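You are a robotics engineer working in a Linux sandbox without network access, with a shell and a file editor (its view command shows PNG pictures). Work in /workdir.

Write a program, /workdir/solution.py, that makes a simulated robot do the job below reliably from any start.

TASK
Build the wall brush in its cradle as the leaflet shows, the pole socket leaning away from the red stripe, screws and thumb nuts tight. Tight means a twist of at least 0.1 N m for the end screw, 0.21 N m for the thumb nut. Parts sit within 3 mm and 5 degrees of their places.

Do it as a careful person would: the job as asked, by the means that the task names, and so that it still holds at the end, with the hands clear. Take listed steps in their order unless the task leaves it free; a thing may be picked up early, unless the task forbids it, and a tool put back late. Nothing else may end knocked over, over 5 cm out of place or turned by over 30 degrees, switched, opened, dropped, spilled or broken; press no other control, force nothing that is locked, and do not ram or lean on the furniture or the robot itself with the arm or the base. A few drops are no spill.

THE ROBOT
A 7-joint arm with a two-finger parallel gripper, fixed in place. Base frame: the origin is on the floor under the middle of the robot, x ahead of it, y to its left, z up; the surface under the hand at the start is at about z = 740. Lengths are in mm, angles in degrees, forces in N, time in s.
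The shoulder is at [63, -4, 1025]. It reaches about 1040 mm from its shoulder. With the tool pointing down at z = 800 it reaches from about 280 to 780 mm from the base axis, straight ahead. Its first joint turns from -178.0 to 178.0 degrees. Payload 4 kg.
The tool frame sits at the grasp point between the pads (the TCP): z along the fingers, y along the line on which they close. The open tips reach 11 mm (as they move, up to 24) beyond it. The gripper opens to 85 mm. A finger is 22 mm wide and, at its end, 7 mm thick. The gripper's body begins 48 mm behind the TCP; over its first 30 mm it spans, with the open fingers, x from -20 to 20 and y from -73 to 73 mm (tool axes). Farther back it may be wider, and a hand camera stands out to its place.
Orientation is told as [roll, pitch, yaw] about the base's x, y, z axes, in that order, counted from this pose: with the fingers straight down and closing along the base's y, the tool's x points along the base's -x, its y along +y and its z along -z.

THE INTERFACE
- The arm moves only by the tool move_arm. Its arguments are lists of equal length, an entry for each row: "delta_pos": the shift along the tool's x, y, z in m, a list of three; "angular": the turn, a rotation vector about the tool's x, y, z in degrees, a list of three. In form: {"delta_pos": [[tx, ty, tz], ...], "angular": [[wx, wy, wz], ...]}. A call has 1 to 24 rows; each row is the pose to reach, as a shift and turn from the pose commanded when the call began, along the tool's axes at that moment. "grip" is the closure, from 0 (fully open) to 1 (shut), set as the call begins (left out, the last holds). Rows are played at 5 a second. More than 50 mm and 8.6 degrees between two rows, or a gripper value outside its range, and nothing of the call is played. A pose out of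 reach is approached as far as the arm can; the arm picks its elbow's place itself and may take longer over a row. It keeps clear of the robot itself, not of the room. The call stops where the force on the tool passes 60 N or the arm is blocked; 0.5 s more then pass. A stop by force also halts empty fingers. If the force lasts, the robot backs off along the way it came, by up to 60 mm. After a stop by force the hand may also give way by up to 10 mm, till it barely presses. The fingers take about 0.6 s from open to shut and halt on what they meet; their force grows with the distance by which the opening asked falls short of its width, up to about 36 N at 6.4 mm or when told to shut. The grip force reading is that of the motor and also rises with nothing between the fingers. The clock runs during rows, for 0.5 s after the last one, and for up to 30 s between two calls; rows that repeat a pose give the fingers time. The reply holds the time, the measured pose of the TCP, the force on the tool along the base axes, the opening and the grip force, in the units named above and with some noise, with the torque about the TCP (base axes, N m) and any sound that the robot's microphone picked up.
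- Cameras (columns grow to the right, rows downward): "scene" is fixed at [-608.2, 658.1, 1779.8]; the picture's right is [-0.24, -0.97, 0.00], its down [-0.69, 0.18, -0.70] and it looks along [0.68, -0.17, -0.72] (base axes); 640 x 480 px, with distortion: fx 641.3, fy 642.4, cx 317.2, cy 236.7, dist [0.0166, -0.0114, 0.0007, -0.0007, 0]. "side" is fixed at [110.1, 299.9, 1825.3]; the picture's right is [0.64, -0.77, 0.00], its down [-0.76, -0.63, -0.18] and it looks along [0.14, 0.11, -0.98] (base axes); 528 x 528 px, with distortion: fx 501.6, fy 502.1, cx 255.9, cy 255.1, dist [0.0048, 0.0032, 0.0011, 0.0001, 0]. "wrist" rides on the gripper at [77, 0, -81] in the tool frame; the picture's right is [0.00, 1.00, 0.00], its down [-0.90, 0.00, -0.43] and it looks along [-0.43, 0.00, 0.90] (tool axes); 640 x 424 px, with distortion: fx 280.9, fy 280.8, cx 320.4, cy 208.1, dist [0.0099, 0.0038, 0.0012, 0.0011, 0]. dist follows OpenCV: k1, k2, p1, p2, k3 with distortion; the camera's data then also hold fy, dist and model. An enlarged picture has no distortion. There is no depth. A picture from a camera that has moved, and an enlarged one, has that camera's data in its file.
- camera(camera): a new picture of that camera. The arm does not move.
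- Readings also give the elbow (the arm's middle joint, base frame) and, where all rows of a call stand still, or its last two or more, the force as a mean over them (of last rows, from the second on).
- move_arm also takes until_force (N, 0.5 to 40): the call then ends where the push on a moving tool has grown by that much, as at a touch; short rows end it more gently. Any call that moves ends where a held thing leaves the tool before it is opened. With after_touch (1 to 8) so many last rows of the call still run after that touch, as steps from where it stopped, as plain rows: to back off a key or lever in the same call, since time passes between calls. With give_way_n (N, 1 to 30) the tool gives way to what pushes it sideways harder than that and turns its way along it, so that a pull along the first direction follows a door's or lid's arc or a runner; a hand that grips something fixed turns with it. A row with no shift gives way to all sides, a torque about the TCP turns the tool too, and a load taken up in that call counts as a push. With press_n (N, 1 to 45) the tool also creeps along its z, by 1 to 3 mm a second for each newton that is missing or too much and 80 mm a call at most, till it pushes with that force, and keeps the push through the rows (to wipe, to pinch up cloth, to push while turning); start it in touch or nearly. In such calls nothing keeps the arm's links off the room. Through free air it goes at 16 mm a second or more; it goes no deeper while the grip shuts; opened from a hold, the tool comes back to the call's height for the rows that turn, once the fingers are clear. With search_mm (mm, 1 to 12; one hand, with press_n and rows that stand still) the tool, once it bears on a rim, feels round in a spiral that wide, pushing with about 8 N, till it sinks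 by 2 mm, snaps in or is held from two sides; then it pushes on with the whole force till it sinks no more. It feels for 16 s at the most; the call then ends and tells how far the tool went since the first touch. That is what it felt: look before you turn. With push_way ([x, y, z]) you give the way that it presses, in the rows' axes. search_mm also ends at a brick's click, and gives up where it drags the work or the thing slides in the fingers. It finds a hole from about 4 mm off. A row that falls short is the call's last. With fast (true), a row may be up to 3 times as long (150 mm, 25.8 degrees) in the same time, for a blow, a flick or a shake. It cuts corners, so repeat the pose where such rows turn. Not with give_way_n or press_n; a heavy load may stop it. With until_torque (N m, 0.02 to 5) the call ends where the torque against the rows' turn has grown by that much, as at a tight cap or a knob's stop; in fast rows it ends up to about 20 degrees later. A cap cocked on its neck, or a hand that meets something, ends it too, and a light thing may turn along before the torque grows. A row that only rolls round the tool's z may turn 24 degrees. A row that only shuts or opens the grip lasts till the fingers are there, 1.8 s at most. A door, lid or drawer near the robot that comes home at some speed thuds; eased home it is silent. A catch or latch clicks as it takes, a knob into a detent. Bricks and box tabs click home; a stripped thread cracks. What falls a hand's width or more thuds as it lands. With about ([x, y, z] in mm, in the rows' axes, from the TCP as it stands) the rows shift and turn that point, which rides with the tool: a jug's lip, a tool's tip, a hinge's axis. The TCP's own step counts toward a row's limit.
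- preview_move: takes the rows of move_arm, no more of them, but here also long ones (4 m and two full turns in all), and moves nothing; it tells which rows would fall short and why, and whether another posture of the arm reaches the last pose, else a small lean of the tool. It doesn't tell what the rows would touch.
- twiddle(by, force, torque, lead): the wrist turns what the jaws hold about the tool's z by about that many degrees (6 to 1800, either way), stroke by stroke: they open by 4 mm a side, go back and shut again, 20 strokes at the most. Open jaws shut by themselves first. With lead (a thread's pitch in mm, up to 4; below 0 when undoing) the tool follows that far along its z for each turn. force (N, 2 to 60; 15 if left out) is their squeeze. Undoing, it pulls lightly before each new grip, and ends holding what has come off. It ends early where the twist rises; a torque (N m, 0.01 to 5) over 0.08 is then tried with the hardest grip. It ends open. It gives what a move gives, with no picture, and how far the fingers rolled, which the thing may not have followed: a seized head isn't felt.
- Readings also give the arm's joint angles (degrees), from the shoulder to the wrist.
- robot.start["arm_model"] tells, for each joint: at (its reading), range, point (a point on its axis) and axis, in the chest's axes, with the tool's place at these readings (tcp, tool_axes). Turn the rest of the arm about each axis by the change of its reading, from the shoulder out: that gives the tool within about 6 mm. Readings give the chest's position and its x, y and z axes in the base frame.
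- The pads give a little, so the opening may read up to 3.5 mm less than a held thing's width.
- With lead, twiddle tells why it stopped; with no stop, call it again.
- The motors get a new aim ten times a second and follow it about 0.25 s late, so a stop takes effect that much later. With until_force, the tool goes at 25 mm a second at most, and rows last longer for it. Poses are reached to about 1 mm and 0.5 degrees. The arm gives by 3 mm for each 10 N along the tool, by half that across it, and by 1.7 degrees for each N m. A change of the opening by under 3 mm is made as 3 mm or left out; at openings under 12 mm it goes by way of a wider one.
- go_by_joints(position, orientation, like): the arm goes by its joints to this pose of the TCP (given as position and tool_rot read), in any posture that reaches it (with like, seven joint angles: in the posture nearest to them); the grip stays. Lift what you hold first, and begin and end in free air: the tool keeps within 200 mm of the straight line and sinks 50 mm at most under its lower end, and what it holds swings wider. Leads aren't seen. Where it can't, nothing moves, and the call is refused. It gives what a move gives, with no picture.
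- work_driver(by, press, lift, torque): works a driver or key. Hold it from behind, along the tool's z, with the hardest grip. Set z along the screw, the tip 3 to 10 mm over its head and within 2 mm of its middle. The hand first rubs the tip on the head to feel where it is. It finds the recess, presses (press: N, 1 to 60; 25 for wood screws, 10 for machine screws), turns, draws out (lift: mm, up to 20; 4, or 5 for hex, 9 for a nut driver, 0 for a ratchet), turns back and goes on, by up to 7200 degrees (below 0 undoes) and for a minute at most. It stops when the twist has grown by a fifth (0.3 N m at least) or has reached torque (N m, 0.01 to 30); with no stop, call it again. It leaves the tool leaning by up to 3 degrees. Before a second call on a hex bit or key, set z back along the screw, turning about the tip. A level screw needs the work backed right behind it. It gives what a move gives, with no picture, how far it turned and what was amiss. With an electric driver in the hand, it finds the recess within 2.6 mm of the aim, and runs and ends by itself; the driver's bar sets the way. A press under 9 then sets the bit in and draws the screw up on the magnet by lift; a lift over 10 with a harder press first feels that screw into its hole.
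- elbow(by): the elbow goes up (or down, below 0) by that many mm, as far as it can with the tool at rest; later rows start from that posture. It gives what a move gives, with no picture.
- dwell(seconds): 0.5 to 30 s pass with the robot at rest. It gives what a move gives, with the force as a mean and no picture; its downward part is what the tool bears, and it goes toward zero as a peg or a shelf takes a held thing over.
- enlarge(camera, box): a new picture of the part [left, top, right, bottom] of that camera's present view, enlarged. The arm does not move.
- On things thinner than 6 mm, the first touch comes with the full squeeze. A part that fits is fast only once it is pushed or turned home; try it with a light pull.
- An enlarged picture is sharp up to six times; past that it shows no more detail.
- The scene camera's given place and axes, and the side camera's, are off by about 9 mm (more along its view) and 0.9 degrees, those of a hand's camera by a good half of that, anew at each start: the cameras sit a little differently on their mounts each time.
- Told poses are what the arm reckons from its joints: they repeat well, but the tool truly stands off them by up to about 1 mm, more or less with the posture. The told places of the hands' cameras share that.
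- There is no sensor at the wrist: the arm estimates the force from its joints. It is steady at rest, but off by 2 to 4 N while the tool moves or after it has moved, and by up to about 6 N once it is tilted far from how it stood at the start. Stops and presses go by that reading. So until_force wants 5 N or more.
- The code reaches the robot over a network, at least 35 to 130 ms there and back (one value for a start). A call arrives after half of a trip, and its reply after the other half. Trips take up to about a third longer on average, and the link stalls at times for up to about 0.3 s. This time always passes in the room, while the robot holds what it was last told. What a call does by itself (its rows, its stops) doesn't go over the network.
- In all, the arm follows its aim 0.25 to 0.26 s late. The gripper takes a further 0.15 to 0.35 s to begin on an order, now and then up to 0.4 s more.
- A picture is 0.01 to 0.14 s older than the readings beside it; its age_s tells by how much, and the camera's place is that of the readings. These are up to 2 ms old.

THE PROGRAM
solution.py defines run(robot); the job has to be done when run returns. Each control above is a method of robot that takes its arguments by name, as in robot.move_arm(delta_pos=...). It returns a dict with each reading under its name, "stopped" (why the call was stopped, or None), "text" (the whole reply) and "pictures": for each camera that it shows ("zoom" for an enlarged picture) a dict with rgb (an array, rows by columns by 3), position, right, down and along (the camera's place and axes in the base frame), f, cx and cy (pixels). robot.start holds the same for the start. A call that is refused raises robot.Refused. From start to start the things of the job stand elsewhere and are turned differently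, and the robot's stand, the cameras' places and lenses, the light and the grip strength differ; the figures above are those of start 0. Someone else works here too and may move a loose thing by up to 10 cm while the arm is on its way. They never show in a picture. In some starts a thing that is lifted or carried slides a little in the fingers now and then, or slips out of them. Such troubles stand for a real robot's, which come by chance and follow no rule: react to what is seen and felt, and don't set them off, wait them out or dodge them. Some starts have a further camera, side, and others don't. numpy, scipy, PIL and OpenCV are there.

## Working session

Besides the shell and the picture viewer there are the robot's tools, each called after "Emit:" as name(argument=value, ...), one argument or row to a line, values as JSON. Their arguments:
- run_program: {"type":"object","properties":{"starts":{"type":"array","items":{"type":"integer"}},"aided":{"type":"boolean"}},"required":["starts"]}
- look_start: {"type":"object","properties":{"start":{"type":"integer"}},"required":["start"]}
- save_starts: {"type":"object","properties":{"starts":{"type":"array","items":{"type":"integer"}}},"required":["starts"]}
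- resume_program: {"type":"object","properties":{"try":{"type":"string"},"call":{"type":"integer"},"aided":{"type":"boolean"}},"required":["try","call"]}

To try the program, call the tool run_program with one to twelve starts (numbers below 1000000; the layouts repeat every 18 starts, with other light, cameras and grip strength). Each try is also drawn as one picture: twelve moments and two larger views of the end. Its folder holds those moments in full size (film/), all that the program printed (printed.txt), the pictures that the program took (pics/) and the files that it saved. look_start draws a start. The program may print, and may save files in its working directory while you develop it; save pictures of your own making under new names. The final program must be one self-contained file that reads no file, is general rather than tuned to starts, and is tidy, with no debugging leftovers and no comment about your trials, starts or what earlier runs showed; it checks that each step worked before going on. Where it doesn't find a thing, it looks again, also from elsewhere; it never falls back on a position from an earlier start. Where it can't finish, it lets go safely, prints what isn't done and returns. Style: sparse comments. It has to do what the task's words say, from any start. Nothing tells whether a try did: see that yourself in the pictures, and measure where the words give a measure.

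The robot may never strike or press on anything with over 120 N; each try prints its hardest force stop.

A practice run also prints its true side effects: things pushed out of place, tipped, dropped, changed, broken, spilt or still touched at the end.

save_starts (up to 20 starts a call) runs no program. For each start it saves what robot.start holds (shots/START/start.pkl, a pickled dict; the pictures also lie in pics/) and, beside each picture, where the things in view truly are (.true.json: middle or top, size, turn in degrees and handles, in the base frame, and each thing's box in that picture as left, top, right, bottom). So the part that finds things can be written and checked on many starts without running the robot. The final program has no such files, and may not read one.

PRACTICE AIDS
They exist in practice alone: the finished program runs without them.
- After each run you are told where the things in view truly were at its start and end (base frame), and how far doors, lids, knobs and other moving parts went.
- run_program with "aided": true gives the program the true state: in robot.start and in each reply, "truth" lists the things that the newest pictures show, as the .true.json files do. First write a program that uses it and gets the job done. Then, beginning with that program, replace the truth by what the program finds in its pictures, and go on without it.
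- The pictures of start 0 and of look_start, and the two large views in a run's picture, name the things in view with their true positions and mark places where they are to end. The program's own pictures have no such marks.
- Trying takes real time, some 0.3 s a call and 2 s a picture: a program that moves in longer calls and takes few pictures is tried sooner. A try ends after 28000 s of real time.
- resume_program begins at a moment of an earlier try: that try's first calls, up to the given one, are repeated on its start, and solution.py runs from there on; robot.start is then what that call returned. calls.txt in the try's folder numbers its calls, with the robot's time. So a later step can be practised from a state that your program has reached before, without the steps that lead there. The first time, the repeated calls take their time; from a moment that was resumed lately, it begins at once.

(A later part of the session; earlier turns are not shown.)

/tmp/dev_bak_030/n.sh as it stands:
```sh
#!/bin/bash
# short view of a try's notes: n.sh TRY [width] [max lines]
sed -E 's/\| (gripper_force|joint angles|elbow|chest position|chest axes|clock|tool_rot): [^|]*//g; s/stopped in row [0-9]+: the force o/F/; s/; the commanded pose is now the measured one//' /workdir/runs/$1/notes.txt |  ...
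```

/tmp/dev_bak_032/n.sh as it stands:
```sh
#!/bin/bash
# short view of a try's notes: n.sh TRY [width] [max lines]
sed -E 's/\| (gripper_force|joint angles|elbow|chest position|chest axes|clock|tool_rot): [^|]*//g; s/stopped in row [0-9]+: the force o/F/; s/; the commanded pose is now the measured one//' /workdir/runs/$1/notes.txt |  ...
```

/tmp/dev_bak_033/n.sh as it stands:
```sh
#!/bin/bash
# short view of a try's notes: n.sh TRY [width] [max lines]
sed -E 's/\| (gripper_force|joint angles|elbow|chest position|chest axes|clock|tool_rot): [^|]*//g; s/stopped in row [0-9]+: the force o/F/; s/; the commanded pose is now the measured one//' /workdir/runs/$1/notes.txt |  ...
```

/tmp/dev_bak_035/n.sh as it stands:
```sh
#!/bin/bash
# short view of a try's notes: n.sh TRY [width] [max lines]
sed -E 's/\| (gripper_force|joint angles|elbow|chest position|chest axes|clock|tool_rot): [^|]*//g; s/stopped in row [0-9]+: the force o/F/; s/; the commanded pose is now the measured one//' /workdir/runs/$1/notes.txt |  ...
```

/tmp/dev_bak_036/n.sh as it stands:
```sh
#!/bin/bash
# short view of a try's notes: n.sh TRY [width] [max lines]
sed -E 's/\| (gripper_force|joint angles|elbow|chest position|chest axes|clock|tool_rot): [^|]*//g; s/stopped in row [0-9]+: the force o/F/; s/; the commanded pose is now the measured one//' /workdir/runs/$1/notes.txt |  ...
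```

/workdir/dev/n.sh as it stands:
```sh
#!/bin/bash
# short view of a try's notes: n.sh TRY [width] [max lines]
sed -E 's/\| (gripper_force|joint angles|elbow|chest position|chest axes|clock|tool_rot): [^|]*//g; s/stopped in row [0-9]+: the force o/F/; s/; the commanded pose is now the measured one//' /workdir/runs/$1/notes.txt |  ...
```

Emit:
run_program(
  starts=[108,109,111,112,114,115,117,119,120,122,125,134],
  aided=false,
)

```text
start 108: the program ran to its end; ended at 1439 s after 781 calls; force stops 0; side effects: wb socket is still touched; picture: runs/037_start108/film.png
truly, at the start (base frame, mm): brush frame middle [269.0, 416.0, 756.0], turned -97.0 degrees; vinyl bristle block middle [109.0, 766.0, 764.0], turned -71.0 degrees; concrete bristle block middle [152.0, 620.0, 764.0], turned 30.0 degrees; grout bristle block middle [74.0, 546.0, 764.0], turned -140.0 degrees; concrete bristle block middle [70.0, 640.0, 764.0], turned -22.0 degrees; vinyl bristle block middle [269.0, 762.0, 764.0], turned -131.0 degrees; brush back middle [448.0, 543.0, 758.0], turned -29.0 degrees; pole socket middle [657.0, 241.0, 788.0], turned 66.0 degrees; end screw middle [378.0, 308.0, 744.0], turned 86.0 degrees; thumb nut middle [424.0, 222.0, 749.0], turned -158.0 degrees; end screw middle [504.0, 199.0, 744.0], turned -138.0 degrees; thumb nut middle [402.0, 162.0, 749.0], turned 50.0 degrees; frame rest middle [237.0, 378.0, 746.0], turned -45.0 degrees
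truly, at the end (base frame, mm): brush frame middle [334.0, 462.0, 790.0], turned -45.0 degrees; vinyl bristle block middle [401.0, 393.0, 785.0], turned -46.0 degrees; concrete bristle block middle [301.0, 496.0, 781.0], turned -46.0 degrees; grout bristle block middle [334.0, 462.0, 782.0], turned 134.0 degrees; concrete bristle block middle [368.0, 428.0, 784.0], turned -46.0 degrees; vinyl bristle block middle [267.0, 530.0, 780.0], turned 135.0 degrees; brush back middle [332.0, 463.0, 814.0], turned -46.0 degrees; pole socket middle [337.0, 481.0, 887.0], turned -51.0 degrees; end screw middle [239.0, 559.0, 799.0], turned 107.0 degrees; thumb nut middle [424.0, 222.0, 749.0], turned -158.0 degrees; end screw middle [429.0, 365.0, 807.0], turned 99.0 degrees; thumb nut middle [402.0, 162.0, 749.0], turned 50.0 degrees; frame rest middle [237.0, 378.0, 746.0], turned -45.0 degrees; screw block middle [481.0, 269.0, 749.0], turned -45.0 degrees; leaflet middle [512.0, 756.0, 873.0], turned -48.0 degrees; cross screwdriver middle [555.0, 121.0, 841.0], turned 51.0 degrees
the socket: the socket did not go home
the socket: the socket did not go home
the socket: the socket did not go home
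the socket: the socket did not go home
the socket: the socket did not go home
the socket: the socket did not go home
Not done: the socket

start 109: the program ran to its end; ended at 1842 s after 772 calls; force stops 0; side effects: none; picture: runs/037_start109/film.png
truly, at the start (base frame, mm): brush frame middle [284.0, 291.0, 758.0], turned -50.0 degrees; vinyl bristle block middle [32.0, 610.0, 764.0], turned 39.0 degrees; concrete bristle block middle [124.0, 563.0, 764.0], turned 98.0 degrees; grout bristle block middle [190.0, 618.0, 764.0], turned -47.0 degrees; concrete bristle block middle [291.0, 627.0, 764.0], turned -8.0 degrees; vinyl bristle block middle [180.0, 494.0, 764.0], turned 112.0 degrees; brush back middle [476.0, 505.0, 758.0], turned -50.0 degrees; pole socket middle [693.0, 365.0, 788.0], turned -84.0 degrees; end screw middle [310.0, 396.0, 744.0], turned 17.0 degrees; thumb nut middle [489.0, 127.0, 749.0], turned 70.0 degrees; end screw middle [393.0, 315.0, 744.0], turned -27.0 degrees; thumb nut middle [612.0, 267.0, 749.0], turned -104.0 degrees; frame rest middle [284.0, 291.0, 746.0], turned -50.0 degrees; screw block middle [552.0, 198.0, 749.0], turned -45.0 degrees; cross screwdriver middle [591.0, 46.0, 841.0], turned 26.0 degrees; tool block middle [592.0, 47.0, 775.0], turned 26.0 degrees
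truly, at the end (base frame, mm): brush frame middle [399.0, 400.0, 786.0], turned 135.0 degrees; vinyl bristle block middle [466.0, 331.0, 778.0], turned -45.0 degrees; concrete bristle block middle [432.0, 366.0, 778.0], turned -46.0 degrees; grout bristle block middle [399.0, 399.0, 778.0], turned 135.0 degrees; concrete bristle block middle [366.0, 434.0, 778.0], turned -46.0 degrees; vinyl bristle block middle [332.0, 468.0, 778.0], turned -46.0 degrees; brush back middle [399.0, 400.0, 810.0], turned 134.0 degrees; pole socket middle [410.0, 411.0, 855.0], turned -46.0 degrees; end screw middle [495.0, 303.0, 798.0], turned -118.0 degrees; thumb nut middle [437.0, 361.0, 824.0], turned 147.0 degrees; end screw middle [304.0, 496.0, 798.0], turned -100.0 degrees; thumb nut middle [361.0, 439.0, 824.0], turned -120.0 degrees; frame rest middle [284.0, 291.0, 746.0], turned -50.0 degrees; screw block middle [552.0, 198.0, 749.0], turned -45.0 degrees; leaflet middle [544.0, 667.0, 873.0], turned -43.0 degrees; cross screwdriver middle [591.0, 45.0, 841.0], turned 28.0 degrees
The brush is built.

start 111: the program ran to its end; ended at 1697 s after 741 calls; force stops 0; side effects: none; picture: runs/037_start111/film.png
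truly, at the start (base frame, mm): brush frame middle [399.0, 253.0, 758.0], turned -42.0 degrees; vinyl bristle block middle [309.0, 567.0, 764.0], turned -18.0 degrees; concrete bristle block middle [183.0, 538.0, 764.0], turned 14.0 degrees; grout bristle block middle [180.0, 687.0, 764.0], turned 157.0 degrees; concrete bristle block middle [315.0, 660.0, 764.0], turned 100.0 degrees; vinyl bristle block middle [270.0, 465.0, 764.0], turned -119.0 degrees; brush back middle [532.0, 466.0, 758.0], turned -46.0 degrees; pole socket middle [844.0, 345.0, 788.0], turned 44.0 degrees; end screw middle [435.0, 306.0, 744.0], turned -121.0 degrees; thumb nut middle [589.0, 133.0, 749.0], turned 78.0 degrees; end screw middle [712.0, 223.0, 744.0], turned 124.0 degrees; thumb nut middle [699.0, 312.0, 749.0], turned 125.0 degrees; frame rest middle [399.0, 253.0, 746.0], turned -42.0 degrees; cross screwdriver middle [707.0, 74.0, 841.0], turned 55.0 degrees; screw block middle [622.0, 198.0, 749.0], turned -45.0 degrees; tool block middle [708.0, 75.0, 775.0], turned 55.0 degrees
truly, at the end (base frame, mm): brush frame middle [471.0, 399.0, 786.0], turned -45.0 degrees; vinyl bristle block middle [537.0, 331.0, 778.0], turned -46.0 degrees; concrete bristle block middle [504.0, 365.0, 778.0], turned -45.0 degrees; grout bristle block middle [470.0, 399.0, 778.0], turned 135.0 degrees; concrete bristle block middle [436.0, 433.0, 778.0], turned -45.0 degrees; vinyl bristle block middle [403.0, 468.0, 778.0], turned 134.0 degrees; brush back middle [470.0, 399.0, 810.0], turned 134.0 degrees; pole socket middle [481.0, 411.0, 855.0], turned -46.0 degrees; end screw middle [375.0, 496.0, 798.0], turned 119.0 degrees; thumb nut middle [508.0, 361.0, 824.0], turned 148.0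 degrees; end screw middle [566.0, 302.0, 798.0], turned -92.0 degrees; thumb nut middle [432.0, 438.0, 824.0], turned 95.0 degrees; frame rest middle [400.0, 253.0, 746.0], turned -42.0 degrees; screw block middle [622.0, 198.0, 749.0], turned -45.0 degrees; leaflet middle [686.0, 649.0, 873.0], turned -51.0 degrees; cross screwdriver middle [707.0, 74.0, 841.0], turned 55.0 degrees
The brush is built.

start 112: the program ran to its end; ended at 1723 s after 751 calls; force stops 0; side effects: none; picture: runs/037_start112/film.png
truly, at the start (base frame, mm): brush frame middle [420.0, 307.0, 758.0], turned -33.0 degrees; vinyl bristle block middle [173.0, 561.0, 764.0], turned 37.0 degrees; concrete bristle block middle [63.0, 616.0, 764.0], turned -72.0 degrees; grout bristle block middle [265.0, 451.0, 764.0], turned 41.0 degrees; concrete bristle block middle [298.0, 724.0, 764.0], turned 109.0 degrees; vinyl bristle block middle [388.0, 639.0, 764.0], turned -22.0 degrees; brush back middle [601.0, 421.0, 758.0], turned -63.0 degrees; pole socket middle [828.0, 336.0, 788.0], turned -122.0 degrees; end screw middle [495.0, 120.0, 744.0], turned -157.0 degrees; thumb nut middle [324.0, 274.0, 749.0], turned 148.0 degrees; end screw middle [756.0, 207.0, 744.0], turned -82.0 degrees; thumb nut middle [403.0, 185.0, 749.0], turned -76.0 degrees; cross screwdriver middle [658.0, 27.0, 841.0], turned 65.0 degrees; tool block middle [658.0, 28.0, 775.0], turned 65.0 degrees; screw block middle [622.0, 198.0, 749.0], turned -45.0 degrees; frame rest middle [378.0, 308.0, 746.0], turned -45.0 degrees
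truly, at the end (base frame, mm): brush frame middle [470.0, 399.0, 786.0], turned -45.0 degrees; vinyl bristle block middle [537.0, 331.0, 778.0], turned -45.0 degrees; concrete bristle block middle [504.0, 365.0, 778.0], turned -45.0 degrees; grout bristle block middle [470.0, 399.0, 778.0], turned -45.0 degrees; concrete bristle block middle [436.0, 433.0, 778.0], turned -45.0 degrees; vinyl bristle block middle [403.0, 467.0, 778.0], turned -45.0 degrees; brush back middle [469.0, 399.0, 810.0], turned 135.0 degrees; pole socket middle [480.0, 410.0, 855.0], turned -46.0 degrees; end screw middle [375.0, 496.0, 798.0], turned 118.0 degrees; thumb nut middle [431.0, 438.0, 824.0], turned 120.0 degrees; end screw middle [566.0, 303.0, 798.0], turned -115.0 degrees; thumb nut middle [507.0, 361.0, 824.0], turned 56.0 degrees; frame rest middle [378.0, 308.0, 746.0], turned -45.0 degrees; screw block middle [622.0, 198.0, 749.0], turned -45.0 degrees; leaflet middle [706.0, 627.0, 873.0], turned -55.0 degrees; cross screwdriver middle [657.0, 27.0, 841.0], turned 65.0 degrees
The brush is built.

start 114: the program ran to its end; ended at 1782 s after 775 calls; force stops 0; side effects: none; picture: runs/037_start114/film.png
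truly, at the start (base frame, mm): brush frame middle [272.0, 343.0, 758.0], turned -45.0 degrees; vinyl bristle block middle [171.0, 549.0, 764.0], turned 115.0 degrees; concrete bristle block middle [272.0, 441.0, 764.0], turned 146.0 degrees; grout bristle block middle [112.0, 804.0, 764.0], turned -151.0 degrees; concrete bristle block middle [-52.0, 635.0, 764.0], turned 164.0 degrees; vinyl bristle block middle [88.0, 526.0, 764.0], turned -91.0 degrees; brush back middle [471.0, 514.0, 758.0], turned -59.0 degrees; pole socket middle [631.0, 326.0, 788.0], turned 9.0 degrees; end screw middle [518.0, 77.0, 744.0], turned -66.0 degrees; thumb nut middle [194.0, 330.0, 749.0], turned 115.0 degrees; end screw middle [485.0, 135.0, 744.0], turned 67.0 degrees; thumb nut middle [440.0, 237.0, 749.0], turned -118.0 degrees; frame rest middle [272.0, 343.0, 746.0], turned -45.0 degrees; screw block middle [516.0, 233.0, 749.0], turned -45.0 degrees
truly, at the end (base frame, mm): brush frame middle [364.0, 434.0, 786.0], turned -45.0 degrees; vinyl bristle block middle [296.0, 502.0, 778.0], turned -45.0 degrees; concrete bristle block middle [329.0, 468.0, 778.0], turned 135.0 degrees; grout bristle block middle [364.0, 434.0, 778.0], turned 135.0 degrees; concrete bristle block middle [398.0, 400.0, 778.0], turned 135.0 degrees; vinyl bristle block middle [432.0, 367.0, 778.0], turned 135.0 degrees; brush back middle [364.0, 434.0, 810.0], turned 135.0 degrees; pole socket middle [374.0, 445.0, 855.0], turned -44.0 degrees; end screw middle [267.0, 530.0, 799.0], turned -108.0 degrees; thumb nut middle [325.0, 472.0, 824.0], turned -73.0 degrees; end screw middle [460.0, 338.0, 801.0], turned 178.0 degrees; thumb nut middle [402.0, 396.0, 824.0], turned -144.0 degrees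; frame rest middle [272.0, 343.0, 746.0], turned -45.0 degrees; screw block middle [516.0, 233.0, 749.0], turned -45.0 degrees; leaflet middle [597.0, 660.0, 873.0], turned -45.0 degrees; cross screwdriver middle [645.0, 101.0, 841.0], turned 13.0 degrees
the black block at -48 mm: the fingers met something at the black block
The brush is built.

start 115: the program ran to its end; ended at 1807 s after 760 calls; force stops 0; side effects: none; picture: runs/037_start115/film.png
truly, at the start (base frame, mm): brush frame middle [327.0, 211.0, 752.0], turned 134.0 degrees; vinyl bristle block middle [222.0, 550.0, 764.0], turned 137.0 degrees; concrete bristle block middle [330.0, 533.0, 764.0], turned -129.0 degrees; grout bristle block middle [369.0, 653.0, 764.0], turned -56.0 degrees; concrete bristle block middle [118.0, 496.0, 764.0], turned -84.0 degrees; vinyl bristle block middle [301.0, 607.0, 764.0], turned 26.0 degrees; brush back middle [520.0, 438.0, 758.0], turned 118.0 degrees; pole socket middle [787.0, 172.0, 788.0], turned -125.0 degrees; end screw middle [704.0, 327.0, 744.0], turned 161.0 degrees; thumb nut middle [478.0, 72.0, 749.0], turned 48.0 degrees; end screw middle [545.0, 49.0, 744.0], turned -127.0 degrees; thumb nut middle [677.0, 227.0, 749.0], turned 58.0 degrees; frame rest middle [378.0, 237.0, 746.0], turned -45.0 degrees
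truly, at the end (base frame, mm): brush frame middle [470.0, 328.0, 786.0], turned -45.0 degrees; vinyl bristle block middle [537.0, 261.0, 778.0], turned -45.0 degrees; concrete bristle block middle [436.0, 363.0, 778.0], turned 135.0 degrees; grout bristle block middle [470.0, 329.0, 778.0], turned 135.0 degrees; concrete bristle block middle [504.0, 294.0, 778.0], turned 135.0 degrees; vinyl bristle block middle [402.0, 396.0, 778.0], turned -45.0 degrees; brush back middle [470.0, 328.0, 810.0], turned -45.0 degrees; pole socket middle [480.0, 339.0, 855.0], turned -45.0 degrees; end screw middle [373.0, 424.0, 798.0], turned 108.0 degrees; thumb nut middle [508.0, 290.0, 824.0], turned 157.0 degrees; end screw middle [566.0, 233.0, 798.0], turned -147.0 degrees; thumb nut middle [432.0, 367.0, 824.0], turned 38.0 degrees; frame rest middle [378.0, 237.0, 746.0], turned -45.0 degrees; screw block middle [622.0, 127.0, 749.0], turned -45.0 degrees; leaflet middle [686.0, 592.0, 873.0], turned -58.0 degrees; cross screwdriver middle [708.0, 11.0, 841.0], turned 66.0 degrees
the yellow block at 0 mm: the fingers did not close on the yellow block
The brush is built.

start 117: the program ran to its end; ended at 1759 s after 777 calls; force stops 0; side effects: none; picture: runs/037_start117/film.png
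truly, at the start (base frame, mm): brush frame middle [368.0, 371.0, 756.0], turned 0.0 degrees; vinyl bristle block middle [219.0, 463.0, 764.0], turned 104.0 degrees; concrete bristle block middle [150.0, 504.0, 764.0], turned 57.0 degrees; grout bristle block middle [169.0, 761.0, 764.0], turned 159.0 degrees; concrete bristle block middle [289.0, 747.0, 764.0], turned -43.0 degrees; vinyl bristle block middle [134.0, 620.0, 764.0], turned 35.0 degrees; brush back middle [450.0, 591.0, 758.0], turned 130.0 degrees; pole socket middle [779.0, 317.0, 788.0], turned 14.0 degrees; end screw middle [665.0, 285.0, 744.0], turned -116.0 degrees; thumb nut middle [511.0, 181.0, 749.0], turned 108.0 degrees; end screw middle [537.0, 147.0, 744.0], turned 34.0 degrees; thumb nut middle [483.0, 255.0, 749.0], turned 131.0 degrees; cross screwdriver middle [706.0, 104.0, 841.0], turned 33.0 degrees; screw block middle [587.0, 233.0, 749.0], turned -45.0 degrees; tool block middle [708.0, 104.0, 775.0], turned 33.0 degrees; frame rest middle [343.0, 343.0, 746.0], turned -45.0 degrees
truly, at the end (base frame, mm): brush frame middle [434.0, 435.0, 786.0], turned 135.0 degrees; vinyl bristle block middle [366.0, 503.0, 778.0], turned -45.0 degrees; concrete bristle block middle [400.0, 469.0, 778.0], turned 135.0 degrees; grout bristle block middle [434.0, 436.0, 778.0], turned 135.0 degrees; concrete bristle block middle [468.0, 402.0, 778.0], turned -45.0 degrees; vinyl bristle block middle [502.0, 368.0, 778.0], turned -45.0 degrees; brush back middle [434.0, 435.0, 810.0], turned -45.0 degrees; pole socket middle [445.0, 447.0, 855.0], turned -45.0 degrees; end screw middle [338.0, 531.0, 798.0], turned 81.0 degrees; thumb nut middle [472.0, 397.0, 824.0], turned -144.0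 degrees; end screw middle [531.0, 339.0, 798.0], turned -119.0 degrees; thumb nut middle [396.0, 474.0, 824.0], turned 5.0 degrees; frame rest middle [343.0, 343.0, 746.0], turned -45.0 degrees; leaflet middle [647.0, 656.0, 873.0], turned -55.0 degrees; screw block middle [587.0, 233.0, 749.0], turned -45.0 degrees; cross screwdriver middle [707.0, 103.0, 841.0], turned 33.0 degrees
The brush is built.

start 119: the program ran to its end; ended at 1776 s after 762 calls; force stops 0; side effects: none; picture: runs/037_start119/film.png
truly, at the start (base frame, mm): brush frame middle [320.0, 432.0, 757.0], turned 106.0 degrees; vinyl bristle block middle [70.0, 493.0, 764.0], turned -58.0 degrees; concrete bristle block middle [114.0, 728.0, 764.0], turned 148.0 degrees; grout bristle block middle [-11.0, 654.0, 764.0], turned -86.0 degrees; concrete bristle block middle [259.0, 686.0, 764.0], turned 165.0 degrees; vinyl bristle block middle [52.0, 607.0, 764.0], turned 33.0 degrees; brush back middle [460.0, 523.0, 758.0], turned 135.0 degrees; pole socket middle [605.0, 322.0, 788.0], turned -45.0 degrees; end screw middle [577.0, 508.0, 744.0], turned -14.0 degrees; thumb nut middle [488.0, 339.0, 749.0], turned -35.0 degrees; end screw middle [652.0, 173.0, 744.0], turned -116.0 degrees; thumb nut middle [372.0, 214.0, 749.0], turned 70.0 degrees; cross screwdriver middle [553.0, 132.0, 841.0], turned 24.0 degrees; tool block middle [554.0, 133.0, 775.0], turned 24.0 degrees; screw block middle [481.0, 269.0, 749.0], turned -45.0 degrees
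truly, at the end (base frame, mm): brush frame middle [328.0, 471.0, 786.0], turned -45.0 degrees; vinyl bristle block middle [260.0, 538.0, 778.0], turned 135.0 degrees; concrete bristle block middle [362.0, 437.0, 778.0], turned -45.0 degrees; grout bristle block middle [328.0, 471.0, 778.0], turned 135.0 degrees; concrete bristle block middle [294.0, 504.0, 778.0], turned 135.0 degrees; vinyl bristle block middle [396.0, 403.0, 778.0], turned -45.0 degrees; brush back middle [328.0, 470.0, 810.0], turned -45.0 degrees; pole socket middle [338.0, 482.0, 855.0], turned -45.0 degrees; end screw middle [232.0, 566.0, 798.0], turned 136.0 degrees; thumb nut middle [290.0, 508.0, 824.0], turned 126.0 degrees; end screw middle [425.0, 375.0, 798.0], turned -64.0 degrees; thumb nut middle [366.0, 432.0, 824.0], turned -164.0 degrees; frame rest middle [237.0, 378.0, 746.0], turned -45.0 degrees; screw block middle [481.0, 269.0, 749.0], turned -45.0 degrees; leaflet middle [571.0, 744.0, 873.0], turned -38.0 degrees; cross screwdriver middle [553.0, 131.0, 841.0], turned 24.0 degrees
The brush is built.

start 120: the program ran to its end; ended at 1844 s after 791 calls; force stops 0; side effects: none; picture: runs/037_start120/film.png
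truly, at the start (base frame, mm): brush frame middle [361.0, 242.0, 758.0], turned 122.0 degrees; vinyl bristle block middle [277.0, 605.0, 764.0], turned 21.0 degrees; concrete bristle block middle [54.0, 535.0, 764.0], turned 150.0 degrees; grout bristle block middle [230.0, 671.0, 764.0], turned -153.0 degrees; concrete bristle block middle [198.0, 390.0, 764.0], turned 131.0 degrees; vinyl bristle block middle [443.0, 589.0, 764.0], turned -105.0 degrees; brush back middle [457.0, 456.0, 758.0], turned -45.0 degrees; pole socket middle [750.0, 385.0, 788.0], turned 36.0 degrees; end screw middle [700.0, 240.0, 744.0], turned 98.0 degrees; thumb nut middle [536.0, 60.0, 749.0], turned 80.0 degrees; end screw middle [761.0, 61.0, 744.0], turned 100.0 degrees; thumb nut middle [630.0, 259.0, 749.0], turned -12.0 degrees
truly, at the end (base frame, mm): brush frame middle [435.0, 364.0, 786.0], turned -45.0 degrees; vinyl bristle block middle [503.0, 295.0, 778.0], turned -45.0 degrees; concrete bristle block middle [469.0, 329.0, 778.0], turned 135.0 degrees; grout bristle block middle [435.0, 364.0, 778.0], turned 135.0 degrees; concrete bristle block middle [401.0, 398.0, 778.0], turned -45.0 degrees; vinyl bristle block middle [367.0, 432.0, 778.0], turned -45.0 degrees; brush back middle [435.0, 363.0, 810.0], turned -45.0 degrees; pole socket middle [446.0, 373.0, 855.0], turned -46.0 degrees; end screw middle [340.0, 460.0, 798.0], turned -107.0 degrees; thumb nut middle [473.0, 325.0, 824.0], turned 56.0 degrees; end screw middle [531.0, 267.0, 798.0], turned 77.0 degrees; thumb nut middle [397.0, 402.0, 824.0], turned 18.0 degrees; frame rest middle [398.0, 221.0, 746.0], turned -41.0 degrees; screw block middle [587.0, 163.0, 749.0], turned -45.0 degrees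; leaflet middle [603.0, 662.0, 873.0], turned -40.0 degrees; cross screwdriver middle [662.0, 17.0, 841.0], turned 75.0 degrees
the back: it slipped from the fingers
The brush is built.

start 122: the program ran to its end; ended at 1728 s after 741 calls; force stops 0; side effects: none; picture: runs/037_start122/film.png
truly, at the start (base frame, mm): brush frame middle [344.0, 334.0, 756.0], turned -21.0 degrees; vinyl bristle block middle [63.0, 517.0, 764.0], turned -140.0 degrees; concrete bristle block middle [113.0, 476.0, 764.0], turned -51.0 degrees; grout bristle block middle [171.0, 674.0, 764.0], turned -73.0 degrees; concrete bristle block middle [233.0, 489.0, 764.0], turned -128.0 degrees; vinyl bristle block middle [255.0, 614.0, 764.0], turned -94.0 degrees; brush back middle [468.0, 475.0, 758.0], turned -36.0 degrees; pole socket middle [760.0, 268.0, 788.0], turned -64.0 degrees; end screw middle [606.0, 294.0, 744.0], turned -168.0 degrees; thumb nut middle [640.0, 231.0, 749.0], turned 38.0 degrees; end screw middle [422.0, 139.0, 744.0], turned -169.0 degrees; thumb nut middle [516.0, 35.0, 749.0], turned -173.0 degrees; frame rest middle [343.0, 272.0, 746.0], turned -45.0 degrees
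truly, at the end (base frame, mm): brush frame middle [435.0, 364.0, 786.0], turned 135.0 degrees; vinyl bristle block middle [502.0, 296.0, 778.0], turned 135.0 degrees; concrete bristle block middle [468.0, 329.0, 778.0], turned 135.0 degrees; grout bristle block middle [434.0, 363.0, 778.0], turned 135.0 degrees; vinyl bristle block middle [366.0, 431.0, 778.0], turned 135.0 degrees; brush back middle [433.0, 364.0, 810.0], turned -45.0 degrees; pole socket middle [443.0, 375.0, 855.0], turned -45.0 degrees; end screw middle [338.0, 460.0, 798.0], turned 113.0 degrees; thumb nut middle [395.0, 402.0, 824.0], turned 3.0 degrees; end screw middle [531.0, 268.0, 798.0], turned 118.0 degrees; thumb nut middle [471.0, 326.0, 824.0], turned -64.0 degrees; frame rest middle [343.0, 272.0, 746.0], turned -45.0 degrees; screw block middle [587.0, 163.0, 749.0], turned -45.0 degrees; leaflet middle [587.0, 652.0, 873.0], turned -46.0 degrees; cross screwdriver middle [708.0, 33.0, 841.0], turned 24.0 degrees
The brush is built.

start 125: the program ran to its end; ended at 1892 s after 795 calls; force stops 0; side effects: none; picture: runs/037_start125/film.png
truly, at the start (base frame, mm): brush frame middle [319.0, 313.0, 758.0], turned 83.0 degrees; vinyl bristle block middle [389.0, 504.0, 764.0], turned 14.0 degrees; concrete bristle block middle [292.0, 554.0, 764.0], turned 68.0 degrees; grout bristle block middle [585.0, 607.0, 764.0], turned -78.0 degrees; concrete bristle block middle [463.0, 668.0, 764.0], turned -104.0 degrees; vinyl bristle block middle [500.0, 481.0, 764.0], turned -46.0 degrees; brush back middle [589.0, 383.0, 758.0], turned -95.0 degrees; pole socket middle [594.0, -43.0, 788.0], turned 123.0 degrees; end screw middle [299.0, -81.0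, 744.0], turned 160.0 degrees; thumb nut middle [606.0, -177.0, 749.0], turned 130.0 degrees; end screw middle [379.0, -237.0, 744.0], turned -130.0 degrees; thumb nut middle [339.0, 16.0, 749.0], turned -8.0 degrees; frame rest middle [329.0, 231.0, 746.0], turned -90.0 degrees; leaflet middle [792.0, 242.0, 873.0], turned -90.0 degrees; screw block middle [430.0, -50.0, 749.0], turned -90.0 degrees
truly, at the end (base frame, mm): brush frame middle [465.0, 200.0, 786.0], turned 90.0 degrees; vinyl bristle block middle [464.0, 104.0, 778.0], turned -90.0 degrees; concrete bristle block middle [465.0, 248.0, 778.0], turned -90.0 degrees; grout bristle block middle [464.0, 200.0, 778.0], turned 90.0 degrees; concrete bristle block middle [464.0, 152.0, 778.0], turned 90.0 degrees; vinyl bristle block middle [465.0, 296.0, 778.0], turned -90.0 degrees; brush back middle [464.0, 199.0, 810.0], turned 90.0 degrees; pole socket middle [479.0, 199.0, 855.0], turned -90.0 degrees; end screw middle [464.0, 64.0, 798.0], turned 67.0 degrees; thumb nut middle [463.0, 145.0, 824.0], turned -121.0 degrees; end screw middle [465.0, 336.0, 798.0], turned 98.0 degrees; thumb nut middle [464.0, 253.0, 824.0], turned 152.0 degrees; frame rest middle [329.0, 231.0, 746.0], turned -90.0 degrees; screw block middle [430.0, -50.0, 749.0], turned -90.0 degrees; cross screwdriver middle [427.0, -152.0, 841.0], turned 3.0 degrees; leaflet middle [792.0, 242.0, 873.0], turned -90.0 degrees
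The brush is built.

start 134: the program ran to its end; ended at 777 s after 517 calls; force stops 0; side effects: none; picture: runs/037_start134/film.png
truly, at the start (base frame, mm): brush frame middle [259.0, 294.0, 754.0], turned -45.0 degrees; vinyl bristle block middle [288.0, 668.0, 764.0], turned -117.0 degrees; concrete bristle block middle [125.0, 539.0, 764.0], turned 174.0 degrees; grout bristle block middle [175.0, 478.0, 764.0], turned -11.0 degrees; concrete bristle block middle [212.0, 715.0, 764.0], turned 171.0 degrees; vinyl bristle block middle [24.0, 632.0, 764.0], turned 99.0 degrees; brush back middle [435.0, 526.0, 758.0], turned -47.0 degrees; pole socket middle [595.0, 306.0, 788.0], turned 126.0 degrees; end screw middle [440.0, 606.0, 744.0], turned -103.0 degrees; thumb nut middle [489.0, 165.0, 749.0], turned -14.0 degrees; end screw middle [491.0, 39.0, 744.0], turned -167.0 degrees; thumb nut middle [289.0, 412.0, 749.0], turned 137.0 degrees; frame rest middle [272.0, 343.0, 746.0], turned -45.0 degrees; screw block middle [516.0, 233.0, 749.0], turned -45.0 degrees; cross screwdriver middle [613.0, 80.0, 841.0], turned 18.0 degrees
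truly, at the end (base frame, mm): brush frame middle [365.0, 435.0, 786.0], turned -45.0 degrees; vinyl bristle block middle [297.0, 503.0, 778.0], turned 135.0 degrees; concrete bristle block middle [331.0, 469.0, 778.0], turned 135.0 degrees; grout bristle block middle [365.0, 435.0, 778.0], turned -45.0 degrees; concrete bristle block middle [399.0, 401.0, 778.0], turned 135.0 degrees; vinyl bristle block middle [432.0, 367.0, 778.0], turned -45.0 degrees; brush back middle [365.0, 436.0, 810.0], turned 135.0 degrees; pole socket middle [595.0, 306.0, 788.0], turned 126.0 degrees; end screw middle [243.0, 553.0, 744.0], turned 16.0 degrees; thumb nut middle [489.0, 165.0, 749.0], turned -14.0 degrees; end screw middle [269.0, 531.0, 803.0], turned -176.0 degrees; thumb nut middle [289.0, 412.0, 749.0], turned 137.0 degrees; cross screwdriver middle [613.0, 80.0, 841.0], turned 18.0 degrees; tool block middle [614.0, 80.0, 775.0], turned 18.0 degrees
the screw at -136 mm: it slipped from the fingers
the screw at 136 mm: no screw was found
the screw at 136 mm: no screw was found
the screw at 136 mm: no screw was found
the screw at 136 mm: no screw was found
the screw at 136 mm: no screw was found
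Not done: the screw at 136 mm
```

```bash
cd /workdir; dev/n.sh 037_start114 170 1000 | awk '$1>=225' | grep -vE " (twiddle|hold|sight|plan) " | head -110
```

```text
227 lower back None [-1.8 -1.2  5.7] [ 0.2  0.6 -0.3 -0.1 -0.2  0.2]
230 remeasure back 0.98 [-0.2  0.7 -0.   0.  -0.   0.2] 
232 remeasure back 0.99 [-0.1  0.2 -0.   0.  -0.   0. ] 
232 == done the back 388.90 40
241 pick screw 10.40 43.20 [-0.9  0.8 -1.4] [ 0.2 -0.1 -0.  -0.1 -0.2  0.1]
243 outline 0.56 [ 0.2  0.2 -0.  -0.   0.5 -1.3] 
245 outline 0.53 [-0.1 -0.1  0.2  0.   0.  -0.2] 
247 lower screw None [-3.4 -0.8  7.1] [-0.5  0.1 -0.3 -0.1  0.1 -0. ]
258 pick screw 10.40 42.30 [-1.4 -0.6  1.4] [ 0.2  0.1 -0.5  0.2 -0.  -0.1]
260 outline 0.85 [-0.4  0.1  0.1 -0.   1.3  0.4] 
265 outline 0.90 [-0.1  0.  -0.   0.   0.  -0. ] 
267 outline 0.89 [-0. -0. -0. -0. -0. -0.] 
268 hole 0.86 [-0.3 -0. ] ahead -0.31
270 lower screw None [-0.5 -0.1  6.3] [-2.3 -0.1 -0.5 -0.4 -0.1 -0.2]
273 head 0.82 [ 0.6 -0.8  0.   0.   0.   0. ]
273 == done the screw at -136 mm 468.80 50
307 chart tool block 1 [0.77, 0.44, 0.33, 0.29] 
307 chart socket 1 [0.88, 0.43, 0.43, 0.25] 
307 chart frame rest 1 [0.7, 0.39, 0.38, 0.34] 
307 chart screw block 1 [0.92, 0.55, 0.51, 0.17] 
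307 chart thumb nut 1 [0.83, 0.77, 0.21, 0.17, 0.14]  
307 chart screw 1 [0.23, 0.22, 0.21, 0.21, 0.21] 
307 chart screw 1 [0.23, 0.22, 0.21, 0.21, 0.21] 
337 chart tool block 1 [0.76, 0.2, 0.19, 0.14] 
337 chart socket 1 [0.89, 0.46, 0.43, 0.25] 
337 chart frame rest 1 [0.69, 0.42, 0.38, 0.35] 
337 chart screw block 1 [0.89, 0.5, 0.49, 0.27] 
337 chart thumb nut 1 [0.73, 0.71, 0.18, 0.15, 0.14]  
337 chart screw 1 [0.28, 0.27, 0.22, 0.21, 0.21] 
337 chart screw 1 [0.28, 0.27, 0.22, 0.21, 0.21] 
345 pick screw 10.80 43.20 [0.7 0.9 3.3] [ 0.4 -0.  -0.5 -0.1  0.  -0. ]
347 outline 0.86 [ 0.1  0.1 -0.   0.   1.6 -0.1] 
352 outline 0.81 [ 0.2 -0.   0.  -0.  -0.   0.1] 
354 outline 0.85 [-0.1  0.  -0.1  0.   0.2 -0.1] 
355 hole 0.88 [ 0.9 -0.3] ahead 0.92
357 lower screw None [-1.8  0.5  8.4] [-2.1  0.1  0.3  0.2 -0.3 -0.2]
360 head 0.86 [ 0.5 -1.3  0.   0.   0.   0. ]
360 == done the screw at 136 mm 588.30 80
365 standing 0.59 [-1.  -2.7  3.3 -1.3 -0.4 -0. ] 
368 pick screwdriver 26.80 43.00 [-2.1  0.7  1.4] [ 0.4 -0.2 -0.5 -0.1 -0.3  0.3]
378 bit 0.77 [ 0.2  0.3  0.  -0.  -0.   0.7] tip [  0.1  -0.  154.9] 
380 bit 0.70 [ 0.  -0.1 -0.  -0.  -0.  -1.6] tip [  0.1  -0.1 154.9] 
381 head 0.82 [-0.1 -0.6  0.   0.   0.   0. ]
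385 step 90.00 [ 0.1 -0.6 -3.6] 5.10 [-1.1 -1.5  8. ] 0.15
386 step 90.00 [-0.2 -0.6 -3.5] 4.85 [-0.2 -1.7  5.8] 0.15
387 step 90.00 [-0.4 -0.2 -3.7] 4.60 [-1.6 -2.1  5.6] 0.15
392 bit 0.65 [ 0.2  0.3  0.   0.   0.  -4.9] tip [ -0.2  -0.1 154.9] 
393 head 0.81 [ 0.3 -0.6  0.   0.   0.   0. ]
400 step 90.00 [ 0.1 -0.5 -3.5] 4.35 [-1.  -1.2  6.8] 0.31
401 step 12.00 [-0.2 -0.5 -3.2] 4.10 [-1.5 -2.6  5.4] 0.16
402 step 90.00 [-0.5 -0.1 -3.3] 4.06 [-2.8 -1.9  7.7] 0.18
403 step 90.00 [ 0.   0.6 -3.2] 3.81 [-1.7  0.7  5.9] 0.16
408 bit 0.69 [-0.2 -0.2  0.  -0.   0.  -0.5] tip [  0.1   0.  154.9] 
409 head 0.81 [0.1 0.2 0.  0.  0.  0. ]
413 step 90.00 [-0.1 -0.6 -3.6] 3.56 [-1.  -1.6  6.6] 0.17
414 step 90.00 [-0.5 -0.3 -3.2] 3.31 [-1.7 -2.6  4.1] 0.24
415 step 90.00 [-0.4  0.1 -3.3] 3.06 [-0.2 -1.5  6. ] 0.15
420 bit 0.69 [-0.1  0.   0.  -0.   0.  -1. ] tip [  0.1   0.1 154.9] 
421 head 0.81 [-0.1 -0.3  0.   0.   0.   0. ]
425 step 90.00 [-0.  -0.6 -3.2] 2.81 [-3.2 -1.7  4.5] 0.09
426 step 90.00 [-0.5 -0.6 -3.3] 2.56 [-0.9  0.2  5.9] 0.21
427 step 90.00 [-0.5  0.  -3.4] 2.31 [-1.4 -1.3  7. ] 0.35
428 step 12.00 [-0.3 -0.1 -3.3] 2.06 [-2.  -0.7  5.7] 0.24
433 bit 0.79 [-0.3 -0.5  0.  -0.   0.   1.2] tip [  0.7   0.1 154.9] 
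434 head 0.83 [-0.2 -0.6 -0.   0.   0.   0. ]
438 step 90.00 [ 0.5 -1.4 -6.7] 2.03 [ 0.  -5.2  5.4] 0.24
446 bit 0.79 [-0.4 -0.6  0.   0.  -0.  -1.9] tip [  1.3   0.1 151. ] 
448 bit 0.75 [ 0.1 -0.1  0.   0.  -0.  -1.9] tip [  1.3   0.  151. ] 
449 head 0.80 [-0.6 -0.2  0.   0.   0.   0. ]
456 step 90.00 [ 0.3 -0.5 -3.2] 2.03 [-1.7 -2.7  6.4] 0.17
457 step 90.00 [ 0.3 -0.1 -3.3] 1.78 [-2.1 -0.8  6.6] 0.06
458 step 22.50 [ 0.3 -0.1 -3.1] 1.53 [-1.  -0.1  7.5] 0.29
459 step 12.00 [ 0.  -0.2 -3.1] 1.47 [-0.6 -0.4  5.4] 0.13
460 step 22.50 [ 0.2 -0.3 -3.1] 1.43 [-2.1 -1.4  5.7] 0.13
461 step 22.50 [ 0.1  0.  -3. ] 1.37 [-1.8 -1.9  5.7] 0.26
462 step 12.00 [ 0.2  0.1 -2.9] 1.31 [-1.2 -0.5  6.1] 0.20
467 bit 0.76 [-0.   0.   0.   0.   0.  -0.4] tip [  1.3   0.1 151. ] 
468 head 0.82 [0.3 0.2 0.  0.  0.  0. ]
475 step 22.50 [ 0.2 -0.1 -3. ] 1.27 [-0.8 -2.4  6.8] 0.21
476 step 22.50 [ 0.1 -0.3 -3. ] 1.21 [-1.1 -1.1  6.8] 0.24
477 step 22.50 [ 0.2 -0.2 -3. ] 1.15 [-0.6 -1.1  6.7] 0.20
478 step 22.50 [ 0.  -0.3 -3. ] 1.09 [-1.5 -1.4  6. ] 0.04
479 step 22.50 [-0.1 -0.4 -2.9] 1.02 [-1.6 -1.1  5.2] 0.14
480 step 22.50 [-0.3 -0.5 -3.1] 0.96 [ 0.3 -1.2  6.5] 0.25
481 step 12.00 [ 0.2 -0.5 -3.3] 0.90 [-2.2 -2.5  7. ] 0.22
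482 step 22.50 [-0.3 -0.3 -3.2] 0.87 [-3.1 -2.   6.1] 0.24
483 step 22.50 [-0.2 -0.2 -3.2] 0.80 [-2.6  0.1  5.6] 0.22
484 step 22.50 [-0.4  0.1 -3. ] 0.74 [-1.7 -1.2  7.1] 0.19
485 step 22.50 [ 0.1  0.1 -3.3] 0.68 [-1.3 -0.7  6.9] 0.33
486 step 12.00 [ 0.1  0.1 -3.2] 0.62 [-1.6 -1.   7. ] 0.37
489 == done tightening the screw at -136 mm 826.40 87
494 bit 0.74 [ 0.1  0.1  0.   0.   0.  -2.8] tip [  1.2   0.1 151.2] 
496 bit 0.69 [ -0.2  -0.2  -0.   -0.    0.  -13.1] tip [  1.4   0.1 151.2] 
497 head 0.88 [-0.2 -1.6  0.   0.   0.   0. ]
505 step 90.00 [ 0.4 -0.1 -3.1] 5.10 [-1.  -2.1  5.5] 0.17
506 step 90.00 [-0.1 -0.3 -3.2] 4.85 [-2.1 -1.1  5.9] 0.21
507 step 90.00 [-0.1  0.2 -3. ] 4.60 [-2.   1.   6.7] 0.28
508 step 12.00 [-0.2  0.4 -2.8] 4.35 [-1.4  0.3  6.4] 0.11
513 bit 0.73 [ 0.1  0.   0.   0.   0.  -3. ] tip [  1.4   0.1 151.2] 
514 head 0.87 [ 0.3 -0.   0.   0.   0.   0. ]
518 step 90.00 [-0.3 -0.2 -3. ] 4.32 [-1.6 -1.8  7.6] 0.24
519 step 90.00 [-0.5 -0.2 -3.1] 4.07 [-1.6 -2.8  6.4] 0.05
520 step 90.00 [-0.5 -0.  -2.8] 3.82 [-1.9 -2.   6.5] 0.19
525 bit 0.70 [-0.1  0.   0.   0.   0.  -2.9] tip [  1.4   0.1 151.2] 
526 head 0.88 [ 0. -0.  0.  0.  0.  0.]
532 step 90.00 [-0.2 -0.7 -3. ] 3.57 [-2.6 -1.2  7.5] 0.13
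533 step 90.00 [-0.8 -0.2 -2.9] 3.32 [-2.  -1.9  6. ] 0.20
534 step 90.00 [-0.5  0.3 -3. ] 3.07 [-1.1 -0.5  5.6] 0.16
539 bit 0.70 [-0.  -0.1  0.   0.   0.  -1.9] tip [  1.4   0.1 151.2] 
540 head 0.87 [ 0.1 -0.   0.   0.   0.   0. ]
```

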